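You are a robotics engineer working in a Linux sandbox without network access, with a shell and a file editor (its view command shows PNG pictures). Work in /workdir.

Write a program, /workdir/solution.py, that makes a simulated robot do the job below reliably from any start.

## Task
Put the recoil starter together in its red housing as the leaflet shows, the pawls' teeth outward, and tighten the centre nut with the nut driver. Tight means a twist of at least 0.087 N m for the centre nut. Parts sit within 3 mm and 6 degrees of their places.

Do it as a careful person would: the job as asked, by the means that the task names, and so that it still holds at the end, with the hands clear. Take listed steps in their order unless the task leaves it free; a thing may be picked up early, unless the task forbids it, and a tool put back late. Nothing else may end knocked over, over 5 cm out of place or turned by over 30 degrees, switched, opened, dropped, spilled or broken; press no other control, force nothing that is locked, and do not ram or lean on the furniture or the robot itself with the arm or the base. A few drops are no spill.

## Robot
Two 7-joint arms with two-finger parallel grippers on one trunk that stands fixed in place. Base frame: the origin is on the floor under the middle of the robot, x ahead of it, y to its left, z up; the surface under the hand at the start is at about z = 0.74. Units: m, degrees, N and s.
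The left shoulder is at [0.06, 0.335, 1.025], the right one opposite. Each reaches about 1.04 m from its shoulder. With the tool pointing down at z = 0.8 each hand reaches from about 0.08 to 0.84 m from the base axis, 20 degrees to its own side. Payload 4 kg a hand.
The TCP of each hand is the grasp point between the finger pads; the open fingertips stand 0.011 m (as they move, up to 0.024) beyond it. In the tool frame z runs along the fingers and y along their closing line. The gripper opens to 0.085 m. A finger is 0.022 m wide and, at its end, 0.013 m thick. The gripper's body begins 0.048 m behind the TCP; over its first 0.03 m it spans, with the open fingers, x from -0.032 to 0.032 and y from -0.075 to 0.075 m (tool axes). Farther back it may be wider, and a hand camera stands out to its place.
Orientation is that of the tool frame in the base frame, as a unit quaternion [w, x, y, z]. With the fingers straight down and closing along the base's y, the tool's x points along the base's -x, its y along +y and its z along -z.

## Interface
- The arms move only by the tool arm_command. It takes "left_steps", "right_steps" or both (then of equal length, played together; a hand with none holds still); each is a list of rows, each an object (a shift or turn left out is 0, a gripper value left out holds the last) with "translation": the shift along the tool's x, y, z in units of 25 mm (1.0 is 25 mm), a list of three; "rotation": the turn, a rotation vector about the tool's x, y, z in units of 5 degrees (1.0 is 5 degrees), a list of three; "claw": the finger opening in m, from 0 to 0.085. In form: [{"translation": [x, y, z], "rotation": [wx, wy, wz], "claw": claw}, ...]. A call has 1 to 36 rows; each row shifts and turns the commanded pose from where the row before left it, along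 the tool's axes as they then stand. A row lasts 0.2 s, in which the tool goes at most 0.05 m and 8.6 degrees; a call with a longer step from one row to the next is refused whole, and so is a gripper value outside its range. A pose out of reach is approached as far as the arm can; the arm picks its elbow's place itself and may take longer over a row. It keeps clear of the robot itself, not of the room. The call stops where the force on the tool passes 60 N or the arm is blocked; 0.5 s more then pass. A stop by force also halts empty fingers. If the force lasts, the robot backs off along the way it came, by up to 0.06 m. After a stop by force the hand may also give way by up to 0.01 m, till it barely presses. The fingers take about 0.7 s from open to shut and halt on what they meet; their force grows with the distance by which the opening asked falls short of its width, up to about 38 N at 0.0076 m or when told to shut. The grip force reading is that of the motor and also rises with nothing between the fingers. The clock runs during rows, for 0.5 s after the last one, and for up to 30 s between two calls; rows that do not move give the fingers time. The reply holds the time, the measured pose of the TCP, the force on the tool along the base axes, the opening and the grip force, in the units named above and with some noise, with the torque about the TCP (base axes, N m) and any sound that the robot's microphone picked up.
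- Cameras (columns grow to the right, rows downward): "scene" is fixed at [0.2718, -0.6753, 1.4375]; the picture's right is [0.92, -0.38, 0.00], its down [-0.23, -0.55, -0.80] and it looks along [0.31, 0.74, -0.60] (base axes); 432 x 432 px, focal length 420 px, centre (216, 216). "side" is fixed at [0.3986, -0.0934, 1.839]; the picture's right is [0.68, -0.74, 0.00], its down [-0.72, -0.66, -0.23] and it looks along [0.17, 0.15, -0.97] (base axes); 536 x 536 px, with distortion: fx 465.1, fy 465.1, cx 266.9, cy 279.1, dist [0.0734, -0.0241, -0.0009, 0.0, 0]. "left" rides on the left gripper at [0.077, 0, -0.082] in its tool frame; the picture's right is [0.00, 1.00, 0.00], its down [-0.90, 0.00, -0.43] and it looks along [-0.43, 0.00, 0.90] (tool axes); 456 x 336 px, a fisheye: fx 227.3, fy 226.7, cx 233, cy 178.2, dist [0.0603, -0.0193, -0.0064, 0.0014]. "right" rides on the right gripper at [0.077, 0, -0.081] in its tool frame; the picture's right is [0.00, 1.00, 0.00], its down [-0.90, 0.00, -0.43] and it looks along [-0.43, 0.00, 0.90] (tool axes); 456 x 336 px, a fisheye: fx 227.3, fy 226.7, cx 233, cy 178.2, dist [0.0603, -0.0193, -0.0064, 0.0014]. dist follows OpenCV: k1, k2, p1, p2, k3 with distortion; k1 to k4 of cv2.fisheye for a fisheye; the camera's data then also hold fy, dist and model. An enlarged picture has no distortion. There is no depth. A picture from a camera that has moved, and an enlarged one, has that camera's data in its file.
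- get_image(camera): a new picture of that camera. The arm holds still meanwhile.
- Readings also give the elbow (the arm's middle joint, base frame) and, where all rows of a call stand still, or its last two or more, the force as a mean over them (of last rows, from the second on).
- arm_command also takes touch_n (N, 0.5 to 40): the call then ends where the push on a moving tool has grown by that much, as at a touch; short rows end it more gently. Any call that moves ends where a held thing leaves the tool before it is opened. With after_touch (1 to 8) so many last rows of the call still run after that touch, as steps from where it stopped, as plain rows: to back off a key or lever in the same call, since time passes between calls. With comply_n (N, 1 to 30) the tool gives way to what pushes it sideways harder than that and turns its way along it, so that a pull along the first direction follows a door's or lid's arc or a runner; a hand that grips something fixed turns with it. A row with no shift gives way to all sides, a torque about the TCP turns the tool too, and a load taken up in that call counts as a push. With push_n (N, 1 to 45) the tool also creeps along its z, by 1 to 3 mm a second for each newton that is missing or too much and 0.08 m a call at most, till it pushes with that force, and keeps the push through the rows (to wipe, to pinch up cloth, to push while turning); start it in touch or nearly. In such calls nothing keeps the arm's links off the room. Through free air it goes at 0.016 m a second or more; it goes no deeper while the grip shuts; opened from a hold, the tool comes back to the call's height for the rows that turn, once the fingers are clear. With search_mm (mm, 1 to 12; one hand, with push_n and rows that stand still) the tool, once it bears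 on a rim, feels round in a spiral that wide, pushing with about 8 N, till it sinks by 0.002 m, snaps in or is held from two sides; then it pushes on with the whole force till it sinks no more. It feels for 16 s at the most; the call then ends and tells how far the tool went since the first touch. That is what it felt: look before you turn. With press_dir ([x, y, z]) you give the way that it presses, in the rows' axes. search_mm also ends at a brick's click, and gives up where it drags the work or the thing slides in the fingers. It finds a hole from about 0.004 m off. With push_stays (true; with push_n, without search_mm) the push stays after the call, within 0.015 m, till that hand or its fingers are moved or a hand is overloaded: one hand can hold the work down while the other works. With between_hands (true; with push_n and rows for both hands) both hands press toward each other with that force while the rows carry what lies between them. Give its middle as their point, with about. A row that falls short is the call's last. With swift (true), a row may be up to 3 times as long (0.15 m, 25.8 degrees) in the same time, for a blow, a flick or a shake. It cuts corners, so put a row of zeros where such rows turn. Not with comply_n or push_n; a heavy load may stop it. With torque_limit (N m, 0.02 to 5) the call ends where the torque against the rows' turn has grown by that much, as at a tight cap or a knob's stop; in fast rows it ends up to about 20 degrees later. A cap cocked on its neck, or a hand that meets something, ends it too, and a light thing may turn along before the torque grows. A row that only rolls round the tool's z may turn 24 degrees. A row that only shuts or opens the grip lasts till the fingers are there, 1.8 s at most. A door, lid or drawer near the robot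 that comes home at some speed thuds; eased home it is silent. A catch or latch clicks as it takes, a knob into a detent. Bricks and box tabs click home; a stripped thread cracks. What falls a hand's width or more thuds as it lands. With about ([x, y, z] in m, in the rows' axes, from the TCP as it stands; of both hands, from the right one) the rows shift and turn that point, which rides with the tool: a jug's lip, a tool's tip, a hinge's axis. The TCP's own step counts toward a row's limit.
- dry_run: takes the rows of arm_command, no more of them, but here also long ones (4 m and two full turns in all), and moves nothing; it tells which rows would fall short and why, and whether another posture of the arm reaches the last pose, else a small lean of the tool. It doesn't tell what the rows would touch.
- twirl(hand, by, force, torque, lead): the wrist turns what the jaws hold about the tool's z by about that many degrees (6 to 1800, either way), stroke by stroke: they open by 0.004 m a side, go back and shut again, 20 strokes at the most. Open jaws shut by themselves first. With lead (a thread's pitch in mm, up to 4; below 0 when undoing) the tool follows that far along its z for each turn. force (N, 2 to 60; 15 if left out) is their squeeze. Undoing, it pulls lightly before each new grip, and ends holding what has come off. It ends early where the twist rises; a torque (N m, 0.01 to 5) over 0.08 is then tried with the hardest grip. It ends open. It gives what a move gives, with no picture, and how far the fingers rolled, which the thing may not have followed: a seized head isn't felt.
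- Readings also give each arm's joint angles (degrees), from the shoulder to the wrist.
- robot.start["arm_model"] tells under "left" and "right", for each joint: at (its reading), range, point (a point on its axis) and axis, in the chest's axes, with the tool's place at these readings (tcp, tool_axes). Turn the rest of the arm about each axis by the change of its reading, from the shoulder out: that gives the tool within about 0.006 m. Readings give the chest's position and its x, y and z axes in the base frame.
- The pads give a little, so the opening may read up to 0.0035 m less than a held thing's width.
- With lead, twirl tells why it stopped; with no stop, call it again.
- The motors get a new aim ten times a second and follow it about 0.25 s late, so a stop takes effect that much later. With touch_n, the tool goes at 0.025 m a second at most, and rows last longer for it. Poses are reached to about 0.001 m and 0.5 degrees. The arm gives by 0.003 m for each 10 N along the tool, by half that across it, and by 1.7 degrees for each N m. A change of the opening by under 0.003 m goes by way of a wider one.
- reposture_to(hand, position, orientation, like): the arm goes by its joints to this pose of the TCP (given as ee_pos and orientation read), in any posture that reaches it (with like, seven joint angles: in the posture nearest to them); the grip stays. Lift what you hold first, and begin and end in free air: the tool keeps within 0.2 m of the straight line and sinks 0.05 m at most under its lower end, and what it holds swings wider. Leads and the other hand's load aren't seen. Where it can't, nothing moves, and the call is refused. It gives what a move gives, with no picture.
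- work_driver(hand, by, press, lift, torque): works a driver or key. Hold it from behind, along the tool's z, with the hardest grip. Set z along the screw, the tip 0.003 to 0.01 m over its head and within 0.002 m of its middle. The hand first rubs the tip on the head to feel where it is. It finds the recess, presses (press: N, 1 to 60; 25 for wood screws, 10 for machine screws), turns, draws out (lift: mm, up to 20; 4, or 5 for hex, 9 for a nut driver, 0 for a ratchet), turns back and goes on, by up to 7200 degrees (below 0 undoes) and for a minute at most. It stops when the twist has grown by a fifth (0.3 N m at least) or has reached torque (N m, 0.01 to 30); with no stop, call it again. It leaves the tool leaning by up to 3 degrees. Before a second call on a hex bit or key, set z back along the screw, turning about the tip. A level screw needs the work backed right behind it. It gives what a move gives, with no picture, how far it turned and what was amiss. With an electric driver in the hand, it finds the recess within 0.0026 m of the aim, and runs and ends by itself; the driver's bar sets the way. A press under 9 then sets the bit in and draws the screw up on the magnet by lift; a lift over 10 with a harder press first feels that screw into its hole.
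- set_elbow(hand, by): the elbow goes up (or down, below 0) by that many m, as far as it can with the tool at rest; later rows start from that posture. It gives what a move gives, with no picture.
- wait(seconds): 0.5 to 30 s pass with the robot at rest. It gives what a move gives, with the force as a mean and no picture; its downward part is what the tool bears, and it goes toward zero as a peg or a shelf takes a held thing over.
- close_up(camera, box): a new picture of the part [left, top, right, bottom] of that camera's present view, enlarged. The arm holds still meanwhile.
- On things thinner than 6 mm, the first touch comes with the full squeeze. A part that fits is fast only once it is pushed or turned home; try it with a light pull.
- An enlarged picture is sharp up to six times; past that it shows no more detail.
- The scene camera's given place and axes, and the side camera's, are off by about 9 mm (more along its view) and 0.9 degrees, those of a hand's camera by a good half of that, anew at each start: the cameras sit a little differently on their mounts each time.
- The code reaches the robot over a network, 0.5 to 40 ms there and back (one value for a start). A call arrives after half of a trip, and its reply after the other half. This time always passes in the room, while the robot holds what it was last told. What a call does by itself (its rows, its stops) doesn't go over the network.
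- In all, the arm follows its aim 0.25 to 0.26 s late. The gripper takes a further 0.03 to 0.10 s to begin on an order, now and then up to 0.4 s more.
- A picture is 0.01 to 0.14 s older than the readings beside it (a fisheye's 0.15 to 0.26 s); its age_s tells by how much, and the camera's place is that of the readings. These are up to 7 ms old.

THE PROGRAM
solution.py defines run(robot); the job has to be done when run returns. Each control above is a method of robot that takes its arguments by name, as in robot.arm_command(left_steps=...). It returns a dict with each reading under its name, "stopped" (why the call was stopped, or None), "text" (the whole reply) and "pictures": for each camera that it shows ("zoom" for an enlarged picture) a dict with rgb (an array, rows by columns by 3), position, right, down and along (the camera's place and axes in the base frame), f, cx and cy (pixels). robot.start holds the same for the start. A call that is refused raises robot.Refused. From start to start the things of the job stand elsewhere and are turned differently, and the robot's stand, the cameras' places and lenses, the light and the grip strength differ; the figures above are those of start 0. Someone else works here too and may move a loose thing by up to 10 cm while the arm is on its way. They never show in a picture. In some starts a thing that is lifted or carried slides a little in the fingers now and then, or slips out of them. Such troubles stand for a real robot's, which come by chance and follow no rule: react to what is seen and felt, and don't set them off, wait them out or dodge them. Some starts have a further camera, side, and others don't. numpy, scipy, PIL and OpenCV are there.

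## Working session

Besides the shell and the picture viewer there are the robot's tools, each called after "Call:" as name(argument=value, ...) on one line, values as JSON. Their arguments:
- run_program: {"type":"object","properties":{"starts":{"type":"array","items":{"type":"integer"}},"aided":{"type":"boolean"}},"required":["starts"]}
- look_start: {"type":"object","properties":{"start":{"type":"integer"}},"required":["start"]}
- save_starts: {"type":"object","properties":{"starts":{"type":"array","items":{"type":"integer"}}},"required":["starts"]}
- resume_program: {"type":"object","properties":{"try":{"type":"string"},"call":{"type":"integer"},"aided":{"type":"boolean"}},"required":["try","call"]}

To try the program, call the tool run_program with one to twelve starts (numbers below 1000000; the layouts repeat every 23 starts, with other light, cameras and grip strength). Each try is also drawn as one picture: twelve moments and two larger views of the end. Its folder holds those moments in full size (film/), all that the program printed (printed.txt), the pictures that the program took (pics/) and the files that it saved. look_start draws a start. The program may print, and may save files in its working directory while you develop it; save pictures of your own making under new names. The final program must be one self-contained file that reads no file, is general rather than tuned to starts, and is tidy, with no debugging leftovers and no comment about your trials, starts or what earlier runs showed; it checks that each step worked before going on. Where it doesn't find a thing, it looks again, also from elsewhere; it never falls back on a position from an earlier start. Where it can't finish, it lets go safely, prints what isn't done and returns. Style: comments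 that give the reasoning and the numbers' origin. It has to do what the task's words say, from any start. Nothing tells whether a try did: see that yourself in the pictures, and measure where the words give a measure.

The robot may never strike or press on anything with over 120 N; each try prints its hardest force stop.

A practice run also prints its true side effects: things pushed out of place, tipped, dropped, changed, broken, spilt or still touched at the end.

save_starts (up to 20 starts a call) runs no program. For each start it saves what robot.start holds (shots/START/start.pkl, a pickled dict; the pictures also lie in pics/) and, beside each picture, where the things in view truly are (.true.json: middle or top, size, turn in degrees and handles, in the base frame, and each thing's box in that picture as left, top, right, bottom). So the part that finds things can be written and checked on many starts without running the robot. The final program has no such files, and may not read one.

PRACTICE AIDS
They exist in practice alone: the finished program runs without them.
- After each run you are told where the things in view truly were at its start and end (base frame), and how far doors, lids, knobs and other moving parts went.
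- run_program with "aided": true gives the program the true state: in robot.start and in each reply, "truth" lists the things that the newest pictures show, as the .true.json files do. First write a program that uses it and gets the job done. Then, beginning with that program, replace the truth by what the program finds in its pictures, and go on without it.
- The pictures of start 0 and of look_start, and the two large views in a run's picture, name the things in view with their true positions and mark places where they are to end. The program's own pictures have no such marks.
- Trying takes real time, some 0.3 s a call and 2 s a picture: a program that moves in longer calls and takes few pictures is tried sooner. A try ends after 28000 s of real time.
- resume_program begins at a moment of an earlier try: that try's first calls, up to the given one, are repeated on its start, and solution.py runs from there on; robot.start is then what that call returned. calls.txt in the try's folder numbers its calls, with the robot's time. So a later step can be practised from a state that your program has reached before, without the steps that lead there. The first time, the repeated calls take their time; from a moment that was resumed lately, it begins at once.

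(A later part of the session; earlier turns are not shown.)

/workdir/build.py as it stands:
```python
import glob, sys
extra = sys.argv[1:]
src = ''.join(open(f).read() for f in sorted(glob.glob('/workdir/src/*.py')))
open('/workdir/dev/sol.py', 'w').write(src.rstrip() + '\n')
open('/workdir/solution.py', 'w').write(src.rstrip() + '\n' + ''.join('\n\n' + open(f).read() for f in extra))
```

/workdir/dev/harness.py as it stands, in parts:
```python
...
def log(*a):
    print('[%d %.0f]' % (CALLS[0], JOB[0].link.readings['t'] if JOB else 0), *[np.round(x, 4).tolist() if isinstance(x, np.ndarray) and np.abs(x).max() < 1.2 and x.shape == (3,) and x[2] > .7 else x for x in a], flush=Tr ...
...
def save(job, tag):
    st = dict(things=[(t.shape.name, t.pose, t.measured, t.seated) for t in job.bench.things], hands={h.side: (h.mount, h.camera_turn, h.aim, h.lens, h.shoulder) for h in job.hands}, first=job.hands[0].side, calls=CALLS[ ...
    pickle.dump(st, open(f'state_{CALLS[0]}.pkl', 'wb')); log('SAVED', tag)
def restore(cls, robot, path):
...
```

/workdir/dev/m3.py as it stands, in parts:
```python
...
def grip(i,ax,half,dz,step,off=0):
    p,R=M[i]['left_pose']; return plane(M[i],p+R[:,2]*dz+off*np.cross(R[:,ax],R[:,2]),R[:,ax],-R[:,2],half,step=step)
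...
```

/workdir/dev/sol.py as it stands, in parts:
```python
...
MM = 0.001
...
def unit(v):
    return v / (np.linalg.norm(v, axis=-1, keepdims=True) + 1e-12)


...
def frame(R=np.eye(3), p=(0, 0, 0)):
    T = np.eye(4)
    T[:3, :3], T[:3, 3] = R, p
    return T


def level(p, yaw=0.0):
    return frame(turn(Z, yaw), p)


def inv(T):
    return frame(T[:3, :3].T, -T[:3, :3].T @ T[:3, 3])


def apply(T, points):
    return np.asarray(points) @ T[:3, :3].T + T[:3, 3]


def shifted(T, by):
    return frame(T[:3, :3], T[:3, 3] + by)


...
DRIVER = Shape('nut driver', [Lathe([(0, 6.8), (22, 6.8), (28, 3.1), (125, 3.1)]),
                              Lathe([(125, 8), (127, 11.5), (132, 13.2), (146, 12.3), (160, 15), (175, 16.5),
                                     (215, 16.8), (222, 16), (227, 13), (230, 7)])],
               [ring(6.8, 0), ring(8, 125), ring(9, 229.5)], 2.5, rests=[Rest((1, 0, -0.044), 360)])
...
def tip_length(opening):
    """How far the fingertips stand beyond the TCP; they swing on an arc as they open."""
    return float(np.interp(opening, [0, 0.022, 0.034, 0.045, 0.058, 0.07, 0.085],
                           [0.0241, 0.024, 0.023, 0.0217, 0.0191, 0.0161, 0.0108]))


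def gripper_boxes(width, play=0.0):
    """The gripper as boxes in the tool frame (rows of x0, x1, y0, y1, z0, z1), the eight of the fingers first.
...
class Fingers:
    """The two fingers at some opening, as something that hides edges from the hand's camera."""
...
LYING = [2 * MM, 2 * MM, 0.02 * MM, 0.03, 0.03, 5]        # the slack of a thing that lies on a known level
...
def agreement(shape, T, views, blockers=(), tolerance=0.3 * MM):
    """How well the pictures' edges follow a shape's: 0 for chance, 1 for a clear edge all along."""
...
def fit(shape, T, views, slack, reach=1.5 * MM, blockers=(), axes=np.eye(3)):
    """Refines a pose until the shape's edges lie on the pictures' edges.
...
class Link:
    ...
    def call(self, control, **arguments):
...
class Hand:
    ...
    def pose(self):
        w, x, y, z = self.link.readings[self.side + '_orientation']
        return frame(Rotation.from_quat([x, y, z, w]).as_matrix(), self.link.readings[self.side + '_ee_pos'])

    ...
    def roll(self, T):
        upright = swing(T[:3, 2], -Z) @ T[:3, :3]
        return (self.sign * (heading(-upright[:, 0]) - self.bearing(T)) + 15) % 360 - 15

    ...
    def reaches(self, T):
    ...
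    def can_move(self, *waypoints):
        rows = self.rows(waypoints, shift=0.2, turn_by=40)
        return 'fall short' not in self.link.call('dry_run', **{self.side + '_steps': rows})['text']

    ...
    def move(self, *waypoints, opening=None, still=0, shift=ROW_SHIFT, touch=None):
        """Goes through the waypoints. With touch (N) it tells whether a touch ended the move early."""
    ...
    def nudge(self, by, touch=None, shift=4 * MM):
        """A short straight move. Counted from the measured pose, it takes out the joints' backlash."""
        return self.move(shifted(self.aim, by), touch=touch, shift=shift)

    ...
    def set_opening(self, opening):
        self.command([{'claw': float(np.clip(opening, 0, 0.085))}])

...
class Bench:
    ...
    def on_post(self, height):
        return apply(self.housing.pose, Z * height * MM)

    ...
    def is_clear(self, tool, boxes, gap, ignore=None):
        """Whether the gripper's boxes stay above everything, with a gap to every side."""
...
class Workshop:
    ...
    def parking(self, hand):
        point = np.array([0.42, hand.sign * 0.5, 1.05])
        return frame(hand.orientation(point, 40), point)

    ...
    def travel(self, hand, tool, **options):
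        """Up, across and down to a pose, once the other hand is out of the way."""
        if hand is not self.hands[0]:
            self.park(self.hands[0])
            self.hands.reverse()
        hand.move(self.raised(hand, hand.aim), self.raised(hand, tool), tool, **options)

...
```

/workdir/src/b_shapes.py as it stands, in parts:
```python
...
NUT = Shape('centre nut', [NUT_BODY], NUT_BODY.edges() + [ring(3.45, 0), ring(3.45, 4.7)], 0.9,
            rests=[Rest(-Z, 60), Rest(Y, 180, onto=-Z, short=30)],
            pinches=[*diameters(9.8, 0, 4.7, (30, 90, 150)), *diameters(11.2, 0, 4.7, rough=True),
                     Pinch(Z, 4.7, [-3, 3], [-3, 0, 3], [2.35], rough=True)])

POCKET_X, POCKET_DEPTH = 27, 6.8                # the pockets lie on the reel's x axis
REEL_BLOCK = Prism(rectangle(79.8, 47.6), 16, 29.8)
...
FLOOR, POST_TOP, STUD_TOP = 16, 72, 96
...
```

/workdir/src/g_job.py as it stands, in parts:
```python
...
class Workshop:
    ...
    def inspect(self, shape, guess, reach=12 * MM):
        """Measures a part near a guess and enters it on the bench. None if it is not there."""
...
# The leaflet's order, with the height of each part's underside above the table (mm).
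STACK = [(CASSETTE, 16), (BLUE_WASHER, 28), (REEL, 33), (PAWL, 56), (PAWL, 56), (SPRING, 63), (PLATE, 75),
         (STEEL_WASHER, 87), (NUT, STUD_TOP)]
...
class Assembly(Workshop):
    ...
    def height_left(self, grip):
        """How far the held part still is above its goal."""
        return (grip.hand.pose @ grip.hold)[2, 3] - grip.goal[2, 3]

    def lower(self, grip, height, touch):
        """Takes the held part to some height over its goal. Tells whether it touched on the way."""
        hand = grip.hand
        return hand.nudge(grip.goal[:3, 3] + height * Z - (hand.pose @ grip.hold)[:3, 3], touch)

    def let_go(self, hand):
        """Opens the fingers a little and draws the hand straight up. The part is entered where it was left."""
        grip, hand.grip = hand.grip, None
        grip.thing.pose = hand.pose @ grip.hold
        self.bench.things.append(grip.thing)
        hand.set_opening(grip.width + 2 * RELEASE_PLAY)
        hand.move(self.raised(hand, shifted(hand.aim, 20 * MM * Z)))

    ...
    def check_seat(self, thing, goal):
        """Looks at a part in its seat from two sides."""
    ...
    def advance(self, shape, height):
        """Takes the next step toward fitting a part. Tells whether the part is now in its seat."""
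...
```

View /workdir/runs/009_start0/film.png

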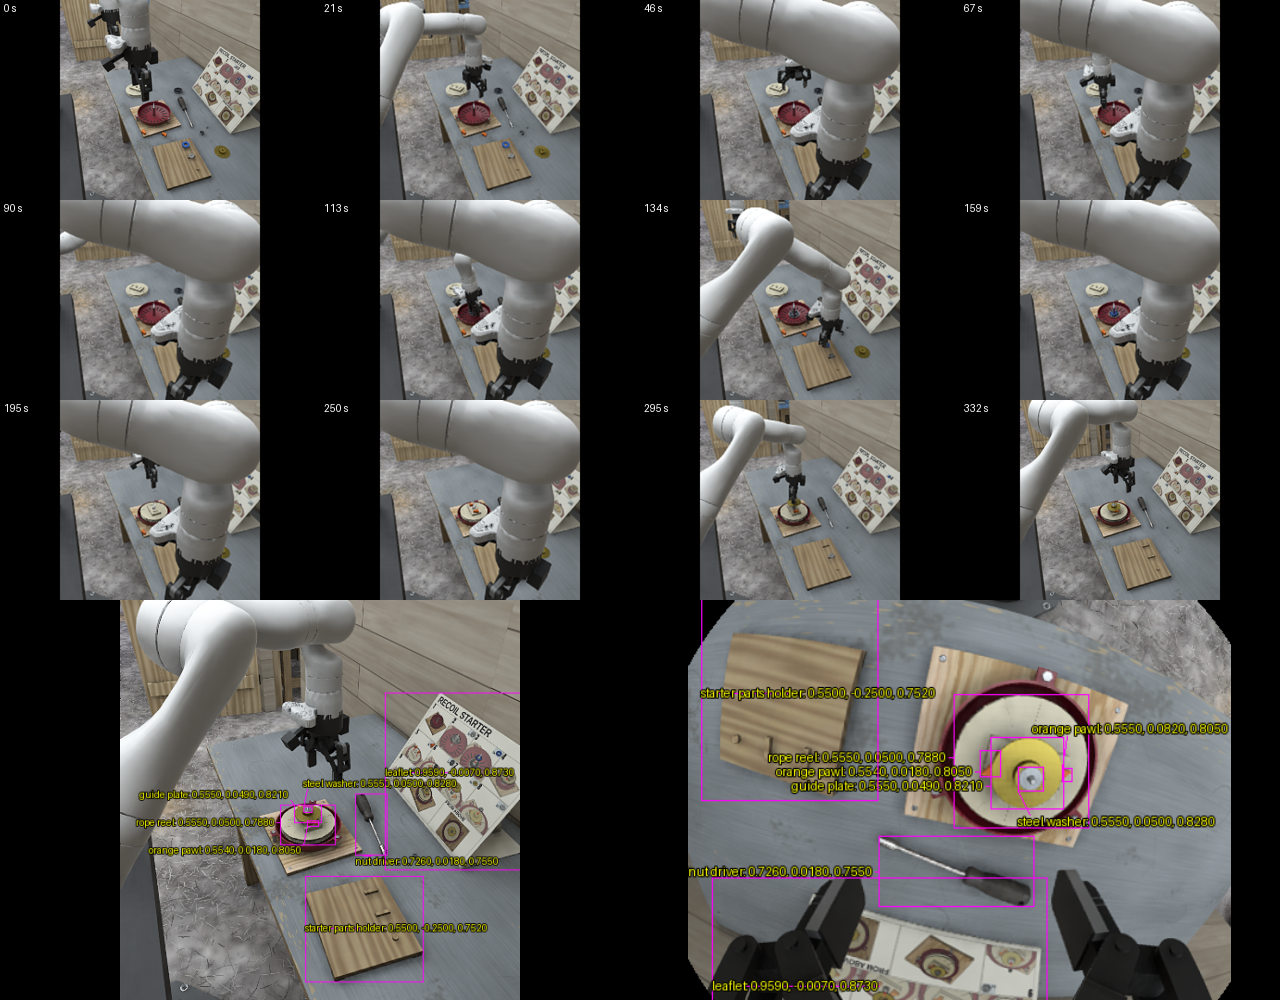

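```bash
cd /workdir; head -22 runs/009_start0/printed.txt; ls runs/009_start0; tail -3 runs/009_start0/calls.txt; ls runs/009_start0/pics | grep png | tr '\n' ' '
```

```text
[1 4] right [-28.6, 12.8, -4.0, 91.1, 0.9, 75.9, 139.9]
[2 6] left [-29.4, 13.0, -4.7, 91.0, 0.9, 76.1, 140.1]
[21 46] housing [0.5552, 0.0498, 0.7401] 0.04494280911371132
[28 60] inspect pawl 0.9 [0.5482, -0.0905, 0.7476] 0
[32 69] inspect pawl 0.84 [0.467, -0.0456, 0.7596] 0
[37 83] inspect friction spring 0.83 [0.722, -0.149, 0.7461] 0
[37 83] SAVED stock
[42 92] inspect spring cassette 0.82 [0.786, 0.2151, 0.7461] 0
[44 97] hover spring cassette 0.78 [ 0.16 -0.12 -0.  ]
[48 101] grip spring cassette [1.25 0.52 0.54] -0.7
[50 105] inhand spring cassette 0.72 [-0.14 -0.46  0.24] [ 0.08 -0.23 -0.09]
[56 113] insert spring cassette 12.2 11.0 [ 0.4 -0.3 -1.9] [0.37 0.02]
[62 119] seat spring cassette 0.93 [ 0.56 -0.1   0.02] 0.7 -0.6
[62 119] SAVED spring cassette
[67 128] inspect blue washer 0.94 [0.6056, -0.1952, 0.7666] 0
[69 133] hover blue washer 0.95 [0.73 0.06 0.  ]
[73 137] grip blue washer [-0.1   0.03  0.25] -0.3
[75 140] inhand blue washer 0.85 [-0.19  0.34  0.44] [-0.15  1.27  0.05]
[81 148] insert blue washer 0.3 0.6 [0.4, 0.2, 0.9] [-0.24 -0.22]
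[87 155] seat blue washer 0.93 [-0.58  0.41  0.05] 2.2 -0.2
[87 155] SAVED blue washer
[92 164] inspect rope reel 0.85 [0.5499, 0.3253, 0.755] 0
calls.txt
film
film.png
pics
printed.txt
solution.py
state_112.pkl
state_130.pkl
state_148.pkl
state_169.pkl
state_191.pkl
state_213.pkl
state_37.pkl
state_62.pkl
state_87.pkl
211 330.0 s close_up
212 332.0 s arm_command
213 332.0 s close_up
000_left.png 000_right.png 000_scene.png 000_side.png 005_right.png 008_zoom.png 010_zoom.png 013_zoom.png 015_zoom.png 019_zoom.png 022_zoom.png 024_zoom.png 027_zoom.png 031_scene.png 033_zoom.png 036_zoom.png 039_zoom.png 041_zoom.png 045_zoom.png 048_zoom.png 052_zoom.png 054_zoom.png 057_zoom.png 064_zoom.png 075_zoom.png 078_zoom.png 082_zoom.png 084_zoom.png 086_zoom.png 093_zoom.png 105_zoom.png 107_zoom.png 111_zoom.png 113_zoom.png 116_zoom.png 122_zoom.png 134_zoom.png 136_zoom.png 138_zoom.png 145_zoom.png 154_zoom.png 156_zoom.png 158_zoom.png 165_zoom.png 173_zoom.png 175_zoom.png 179_zoom.png 185_zoom.png 196_zoom.png 198_zoom.png 201_zoom.png 203_zoom.png 205_zoom.png 212_zoom.png 220_zoom.png 222_zoom.png 224_zoom.png 227_zoom.png 229_zoom.png 235_zoom.png 244_zoom.png 246_zoom.png 
```

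```bash
cd /workdir; python3 - <<'EOF'
import cv2, numpy as np
ims=[cv2.resize(cv2.imread(f'runs/009_start0/pics/{i}_zoom.png'),(280,280)) for i in (145,154,173,196)]
cv2.imwrite('v/a.png',np.hstack(ims))
EOF
sed -i 's/POCKET_X, POCKET_DEPTH = 27, 6.8 /POCKET_X, POCKET_DEPTH = 27, 5.5 /' src/b_shapes.py; sed -i 's/(PAWL, 56), (PAWL, 56)/(PAWL, 57), (PAWL, 57)/' src/g_job.py
cat > dev/r2.py <<'EOF'
def run(robot):
    job = restore(Assembly, robot, '/workdir/runs/009_start0/state_213.pkl')
    nut = job.inspect(NUT, np.array([0.77, -0.126, 0.742]))
    def start_nut(grip):
        h = grip.hand
        job.lower(grip, -4 * MM, touch=2); log('nut down', job.height_left(grip) * 1000, h.force)
        for k in range(2):
            r = job.link.call('twirl', hand=h.side, by=360, force=15, lead=1.0)
            log(r['text'][:330]); log('left', job.height_left(grip) * 1000, h.opening, h.roll(h.pose))
        h.aim = h.pose
        job.let_go(h)
        job.check_seat(grip.thing, shifted(grip.goal, -3 * MM * Z))
        return True
    job.start_nut = start_nut
    for k in range(5):
        if job.advance(NUT, STUD_TOP): break
    save(job, 'nut')
EOF
python3 build.py dev/harness.py dev/r2.py
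```

```text
(no output)
```

View /workdir/v/a.png

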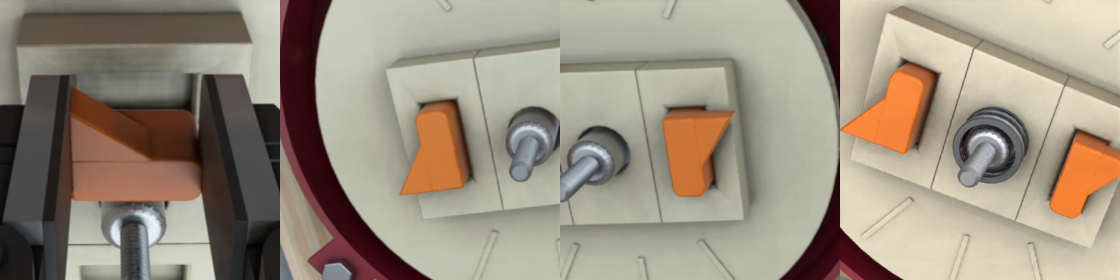

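Call:
resume_program(try="009_start0", call=213, aided=true)

```text
start 0: the program ran to its end; ended at 441 s after 41 calls; force stops 0; side effects: none; picture: runs/010_start0/film.png
truly, at the start (base frame, m): spring cassette middle [0.786, 0.215, 0.746], turned -82.0 degrees; blue thrust washer middle [0.606, -0.195, 0.766], turned -96.0 degrees; rope reel middle [0.55, 0.326, 0.755], turned 129.0 degrees; orange pawl middle [0.548, -0.09, 0.747], turned -138.0 degrees; orange pawl middle [0.467, -0.045, 0.759], turned 25.0 degrees; friction spring middle [0.722, -0.149, 0.746], turned -138.0 degrees; guide plate middle [0.745, -0.275, 0.746], turned -115.0 degrees; steel washer middle [0.599, -0.255, 0.765], turned -96.0 degrees; starter parts holder middle [0.55, -0.25, 0.752], turned -96.0 degrees
truly, at the end (base frame, m): spring cassette middle [0.556, 0.05, 0.762], turned -98.0 degrees; blue thrust washer middle [0.555, 0.049, 0.77], turned -64.0 degrees; rope reel middle [0.555, 0.05, 0.788], turned 90.0 degrees; orange pawl middle [0.554, 0.018, 0.805], turned -90.0 degrees; orange pawl middle [0.555, 0.083, 0.805], turned 90.0 degrees; friction spring middle [0.554, 0.05, 0.809], turned -150.0 degrees; guide plate middle [0.555, 0.049, 0.821], turned -90.0 degrees; steel washer middle [0.555, 0.049, 0.828], turned -54.0 degrees; centre nut middle [0.555, 0.05, 0.835], turned -70.0 degrees; nut driver middle [0.726, 0.018, 0.755], turned -102.0 degrees; starter parts holder middle [0.55, -0.25, 0.752], turned -96.0 degrees; leaflet middle [0.959, -0.007, 0.873], turned -95.0 degrees
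[217 341] inspect centre nut 0.75 [0.7702, -0.1261, 0.7425] 0
[219 345] hover centre nut 0.75 [0.25 0.22 0.  ]
[223 350] grip centre nut [-0.38  0.22 -0.61] -0.2
[225 353] inhand centre nut 0.58 [0.04 0.31 0.2 ] [ 0.16  2.23 -0.03]
[233 361] inspect centre nut 0.75 [0.6949, -0.1303, 0.7425] 0
[235 365] hover centre nut 0.77 [ 0.46  0.24 -0.  ]
[239 369] grip centre nut [-0.18 -0.33 -0.03] 0.3
[241 372] inhand centre nut 0.62 [ 0.    0.22 -0.23] [ 0.06 -0.56  0.03]
[245 376] insert centre nut 0.9 0.0 [-0.2 -0.7  0.2] [0.12 0.64]
[246 377] nut down -1.4685098334029645 [0.1, 0.8, 1.1]
[247 398] t: 398.1
left_ee_pos: [0.4186, 0.5007, 1.0467]
left_orientation: [0.002, -0.534, 0.845, 0.0]
left_contact_force: [0.7, 0.1, 0.5]
left_mean force: [-0.16, 0.01, 0.05]
left_moment: [0.02, -0.02, 0.02]
left_grip_width: 0.0849
left_finger_force: 0.1
left_joint angles: [-5.7, 12.8, 25.1, 92.7, -5.6, 75.5, 147.2]
left_elbow: [0.1539, 
[247 398] left -2.363103324928062 0.0175 257.3555570668153
[248 430] t: 429.9
left_ee_pos: [0.4186, 0.5007, 1.0467]
left_orientation: [0.002, -0.534, 0.845, 0.0]
left_contact_force: [0.3, 0.4, -0.4]
left_mean force: [-0.03, -0.07, -0.02]
left_moment: [-0.02, 0.02, 0.01]
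left_grip_width: 0.0849
left_finger_force: 0.0
left_joint angles: [-5.8, 12.8, 25.1, 92.7, -5.6, 75.5, 147.2]
left_elbow: [0.153
[248 430] left -2.5651132710803326 0.0159 257.83204631838544
[254 441] seat centre nut 0.72 [-0.24  0.31 -1.22] 1.3 -0.1
[254 441] SAVED nut
```

```bash
cd /workdir
tail -3 runs/010_start0/calls.txt; ls runs/010_start0 | tr '\n' ' '
cat > src/h_driver.py <<'EOF'


# ---------------------------------------------------------------------------------------------- the driver

def on_handle(z, fingers, camera, width, bite):
    """A hand's pose in the driver's frame, with the handle's axis at z lying bite behind the fingertips."""
    R = np.c_[camera, np.cross(fingers, camera), fingers]
    return frame(R, z * MM * Z - fingers * (tip_length(width * MM) - bite * MM))


# A driver that lies on the table cannot be taken from behind, as the wrist would be in the table. The working
# hand takes it at a slant and hangs it upright; the helper holds its neck while the first hand takes it anew.
SLANTED = on_handle(195, unit(X - Z), unit(-X - Z), 34, 6.5)
BY_THE_NECK = on_handle(141, -X, Z, 27, 15)
FROM_BEHIND = on_handle(200, -Z, -X, 34, 23)
EOF
cat > dev/r3.py <<'EOF'
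def tail(r):
    return ' | '.join(l for l in r['text'].split('\n') if not l.startswith(('left_', 'right_', 'chest', 't:', 'truth')))[:700]
def run(robot):
    job = restore(Assembly, robot, '/workdir/runs/010_start0/state_254.pkl')
    B, link = job.bench, job.link
    W, H = sorted(job.hands, key=lambda h: h.side)
    drv = next(t for t in B.things if t.shape is DRIVER); home = drv.pose
    def state(tag):
        r = link.readings
        log(tag, *[(r[h + '_joint angles'], r[h + '_contact_force'], r[h + '_grip_width']) for h in ('left', 'right')])
    def look(h, T):
        return h.look(apply(T, 115 * MM * Z), 0.135)
    def measure(tag, T, views, blockers, axes, slack=[2 * MM] * 3 + [2, 2, 2]):
        T2 = fit(DRIVER, T, views, slack, 2.5 * MM, blockers, axes)
        d = inv(T) @ T2
        log(tag, [round(agreement(DRIVER, T2, [v], blockers), 2) for v in views], 'tip', d[:3, 3] * 1e3, 'handle', (apply(d, .19 * Z) - .19 * Z) * 1e3)
        DUMP.append((tag, T, T2, views, blockers)); return T2
    DUMP = []
    T = drv.pose @ SLANTED
    log('reach', W.reaches(T), W.roll(T), B.is_clear(T, gripper_boxes(.034, .006), .003, drv))
    job.travel(W, shifted(T, .06 * Z), opening=.05, still=3)
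    v = look(W, drv.pose); drv.pose = home = measure('lying', drv.pose, [v], [(Fingers(.05), W.pose)], np.eye(3), LYING)
    T = drv.pose @ SLANTED
    W.move(shifted(T, .02 * Z)); log(W.nudge(T[:3, 3] - W.pose[:3, 3], touch=5)); W.set_opening(0); state('gripped')
    holdW = inv(W.pose) @ drv.pose
    W.move(shifted(W.aim, .13 * Z), still=3)
    holdW = inv(W.pose) @ measure('lifted', W.pose @ holdW, [look(W, W.pose @ holdW)], [(Fingers(.034), W.pose)], np.eye(3))
    P = B.on_post(0) + (0.02, W.sign * 0.22, 0.09)
    U = level(P, -90 * W.sign)
    log('reach', [h.reaches(U @ G) for h, G in ((W, SLANTED), (H, BY_THE_NECK), (W, FROM_BEHIND))], W.roll(U @ SLANTED), H.roll(U @ BY_THE_NECK))
    T1 = U @ inv(holdW)
    W.move(frame(W.aim[:3, :3], T1[:3, 3] + .03 * Z), T1, still=3); state('upright')
    back = frame(p=-0.11 * Z)
    T2 = U @ BY_THE_NECK
    log('can', H.can_move(T2 @ back, T2))
    H.move(T2 @ back, opening=.06, still=3); state('helper near')
    D = measure('upright', W.pose @ holdW, [look(W, U), look(H, U)], [(Fingers(.034), W.pose), (Fingers(.06), H.pose)], np.eye(3))
    T2 = D @ BY_THE_NECK
    H.move(T2 @ frame(p=-0.03 * Z)); log(H.nudge(T2[:3, 3] - H.pose[:3, 3], touch=5)); state('helper on'); H.set_opening(0); state('helper shut')
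    link.call('get_image', camera='scene')
    holdH = inv(H.pose) @ D
    W.set_opening(.05); state('W open')
    T3 = D @ FROM_BEHIND
    W.move(W.aim @ frame(p=-.06 * Z), T3 @ frame(p=-.075 * Z), still=3); state('W above')
    D = measure('in helper', H.pose @ holdH, [look(W, D)], [(Fingers(.05), W.pose), (Fingers(.027), H.pose)], np.eye(3))
    T3 = D @ FROM_BEHIND
    W.move(T3 @ frame(p=-.055 * Z)); log(W.nudge(T3[:3, 3] + .01 * Z - W.pose[:3, 3], touch=5), W.nudge(T3[:3, 3] - W.pose[:3, 3], touch=5)); W.set_opening(0); state('W shut')
    link.call('get_image', camera='scene')
    holdW = inv(W.pose) @ D
    H.set_opening(.06); H.move(H.aim @ back, still=3); state('helper off')
    D = measure('behind', W.pose @ holdW, [look(W, D), look(H, D)], [(Fingers(.034), W.pose), (Fingers(.06), H.pose)], np.eye(3))
    holdW = inv(W.pose) @ D; log('hold', holdW[:3, 3] * 1e3, holdW[:3, 2])
    DUMP.append(('tip', D, D, [W.look(D[:3, 3], .025), H.look(D[:3, 3], .025)], []))
    H.move(job.parking(H))
    for t in DUMP:
        for v in t[3]: v.fields = {}
    pickle.dump([(a, b, c, [v.__dict__ for v in d], [(f.boxes, p) for f, p in e]) for a, b, c, d, e in DUMP], open('dump.pkl', 'wb'))
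    pickle.dump((holdW, home), open('hold.pkl', 'wb')); save(job, 'driver')
EOF
python3 build.py dev/harness.py dev/r3.py
```

```text
252 439.4 s close_up
253 441.4 s arm_command
254 441.4 s close_up
calls.txt film film.png pics printed.txt solution.py state_254.pkl 
```

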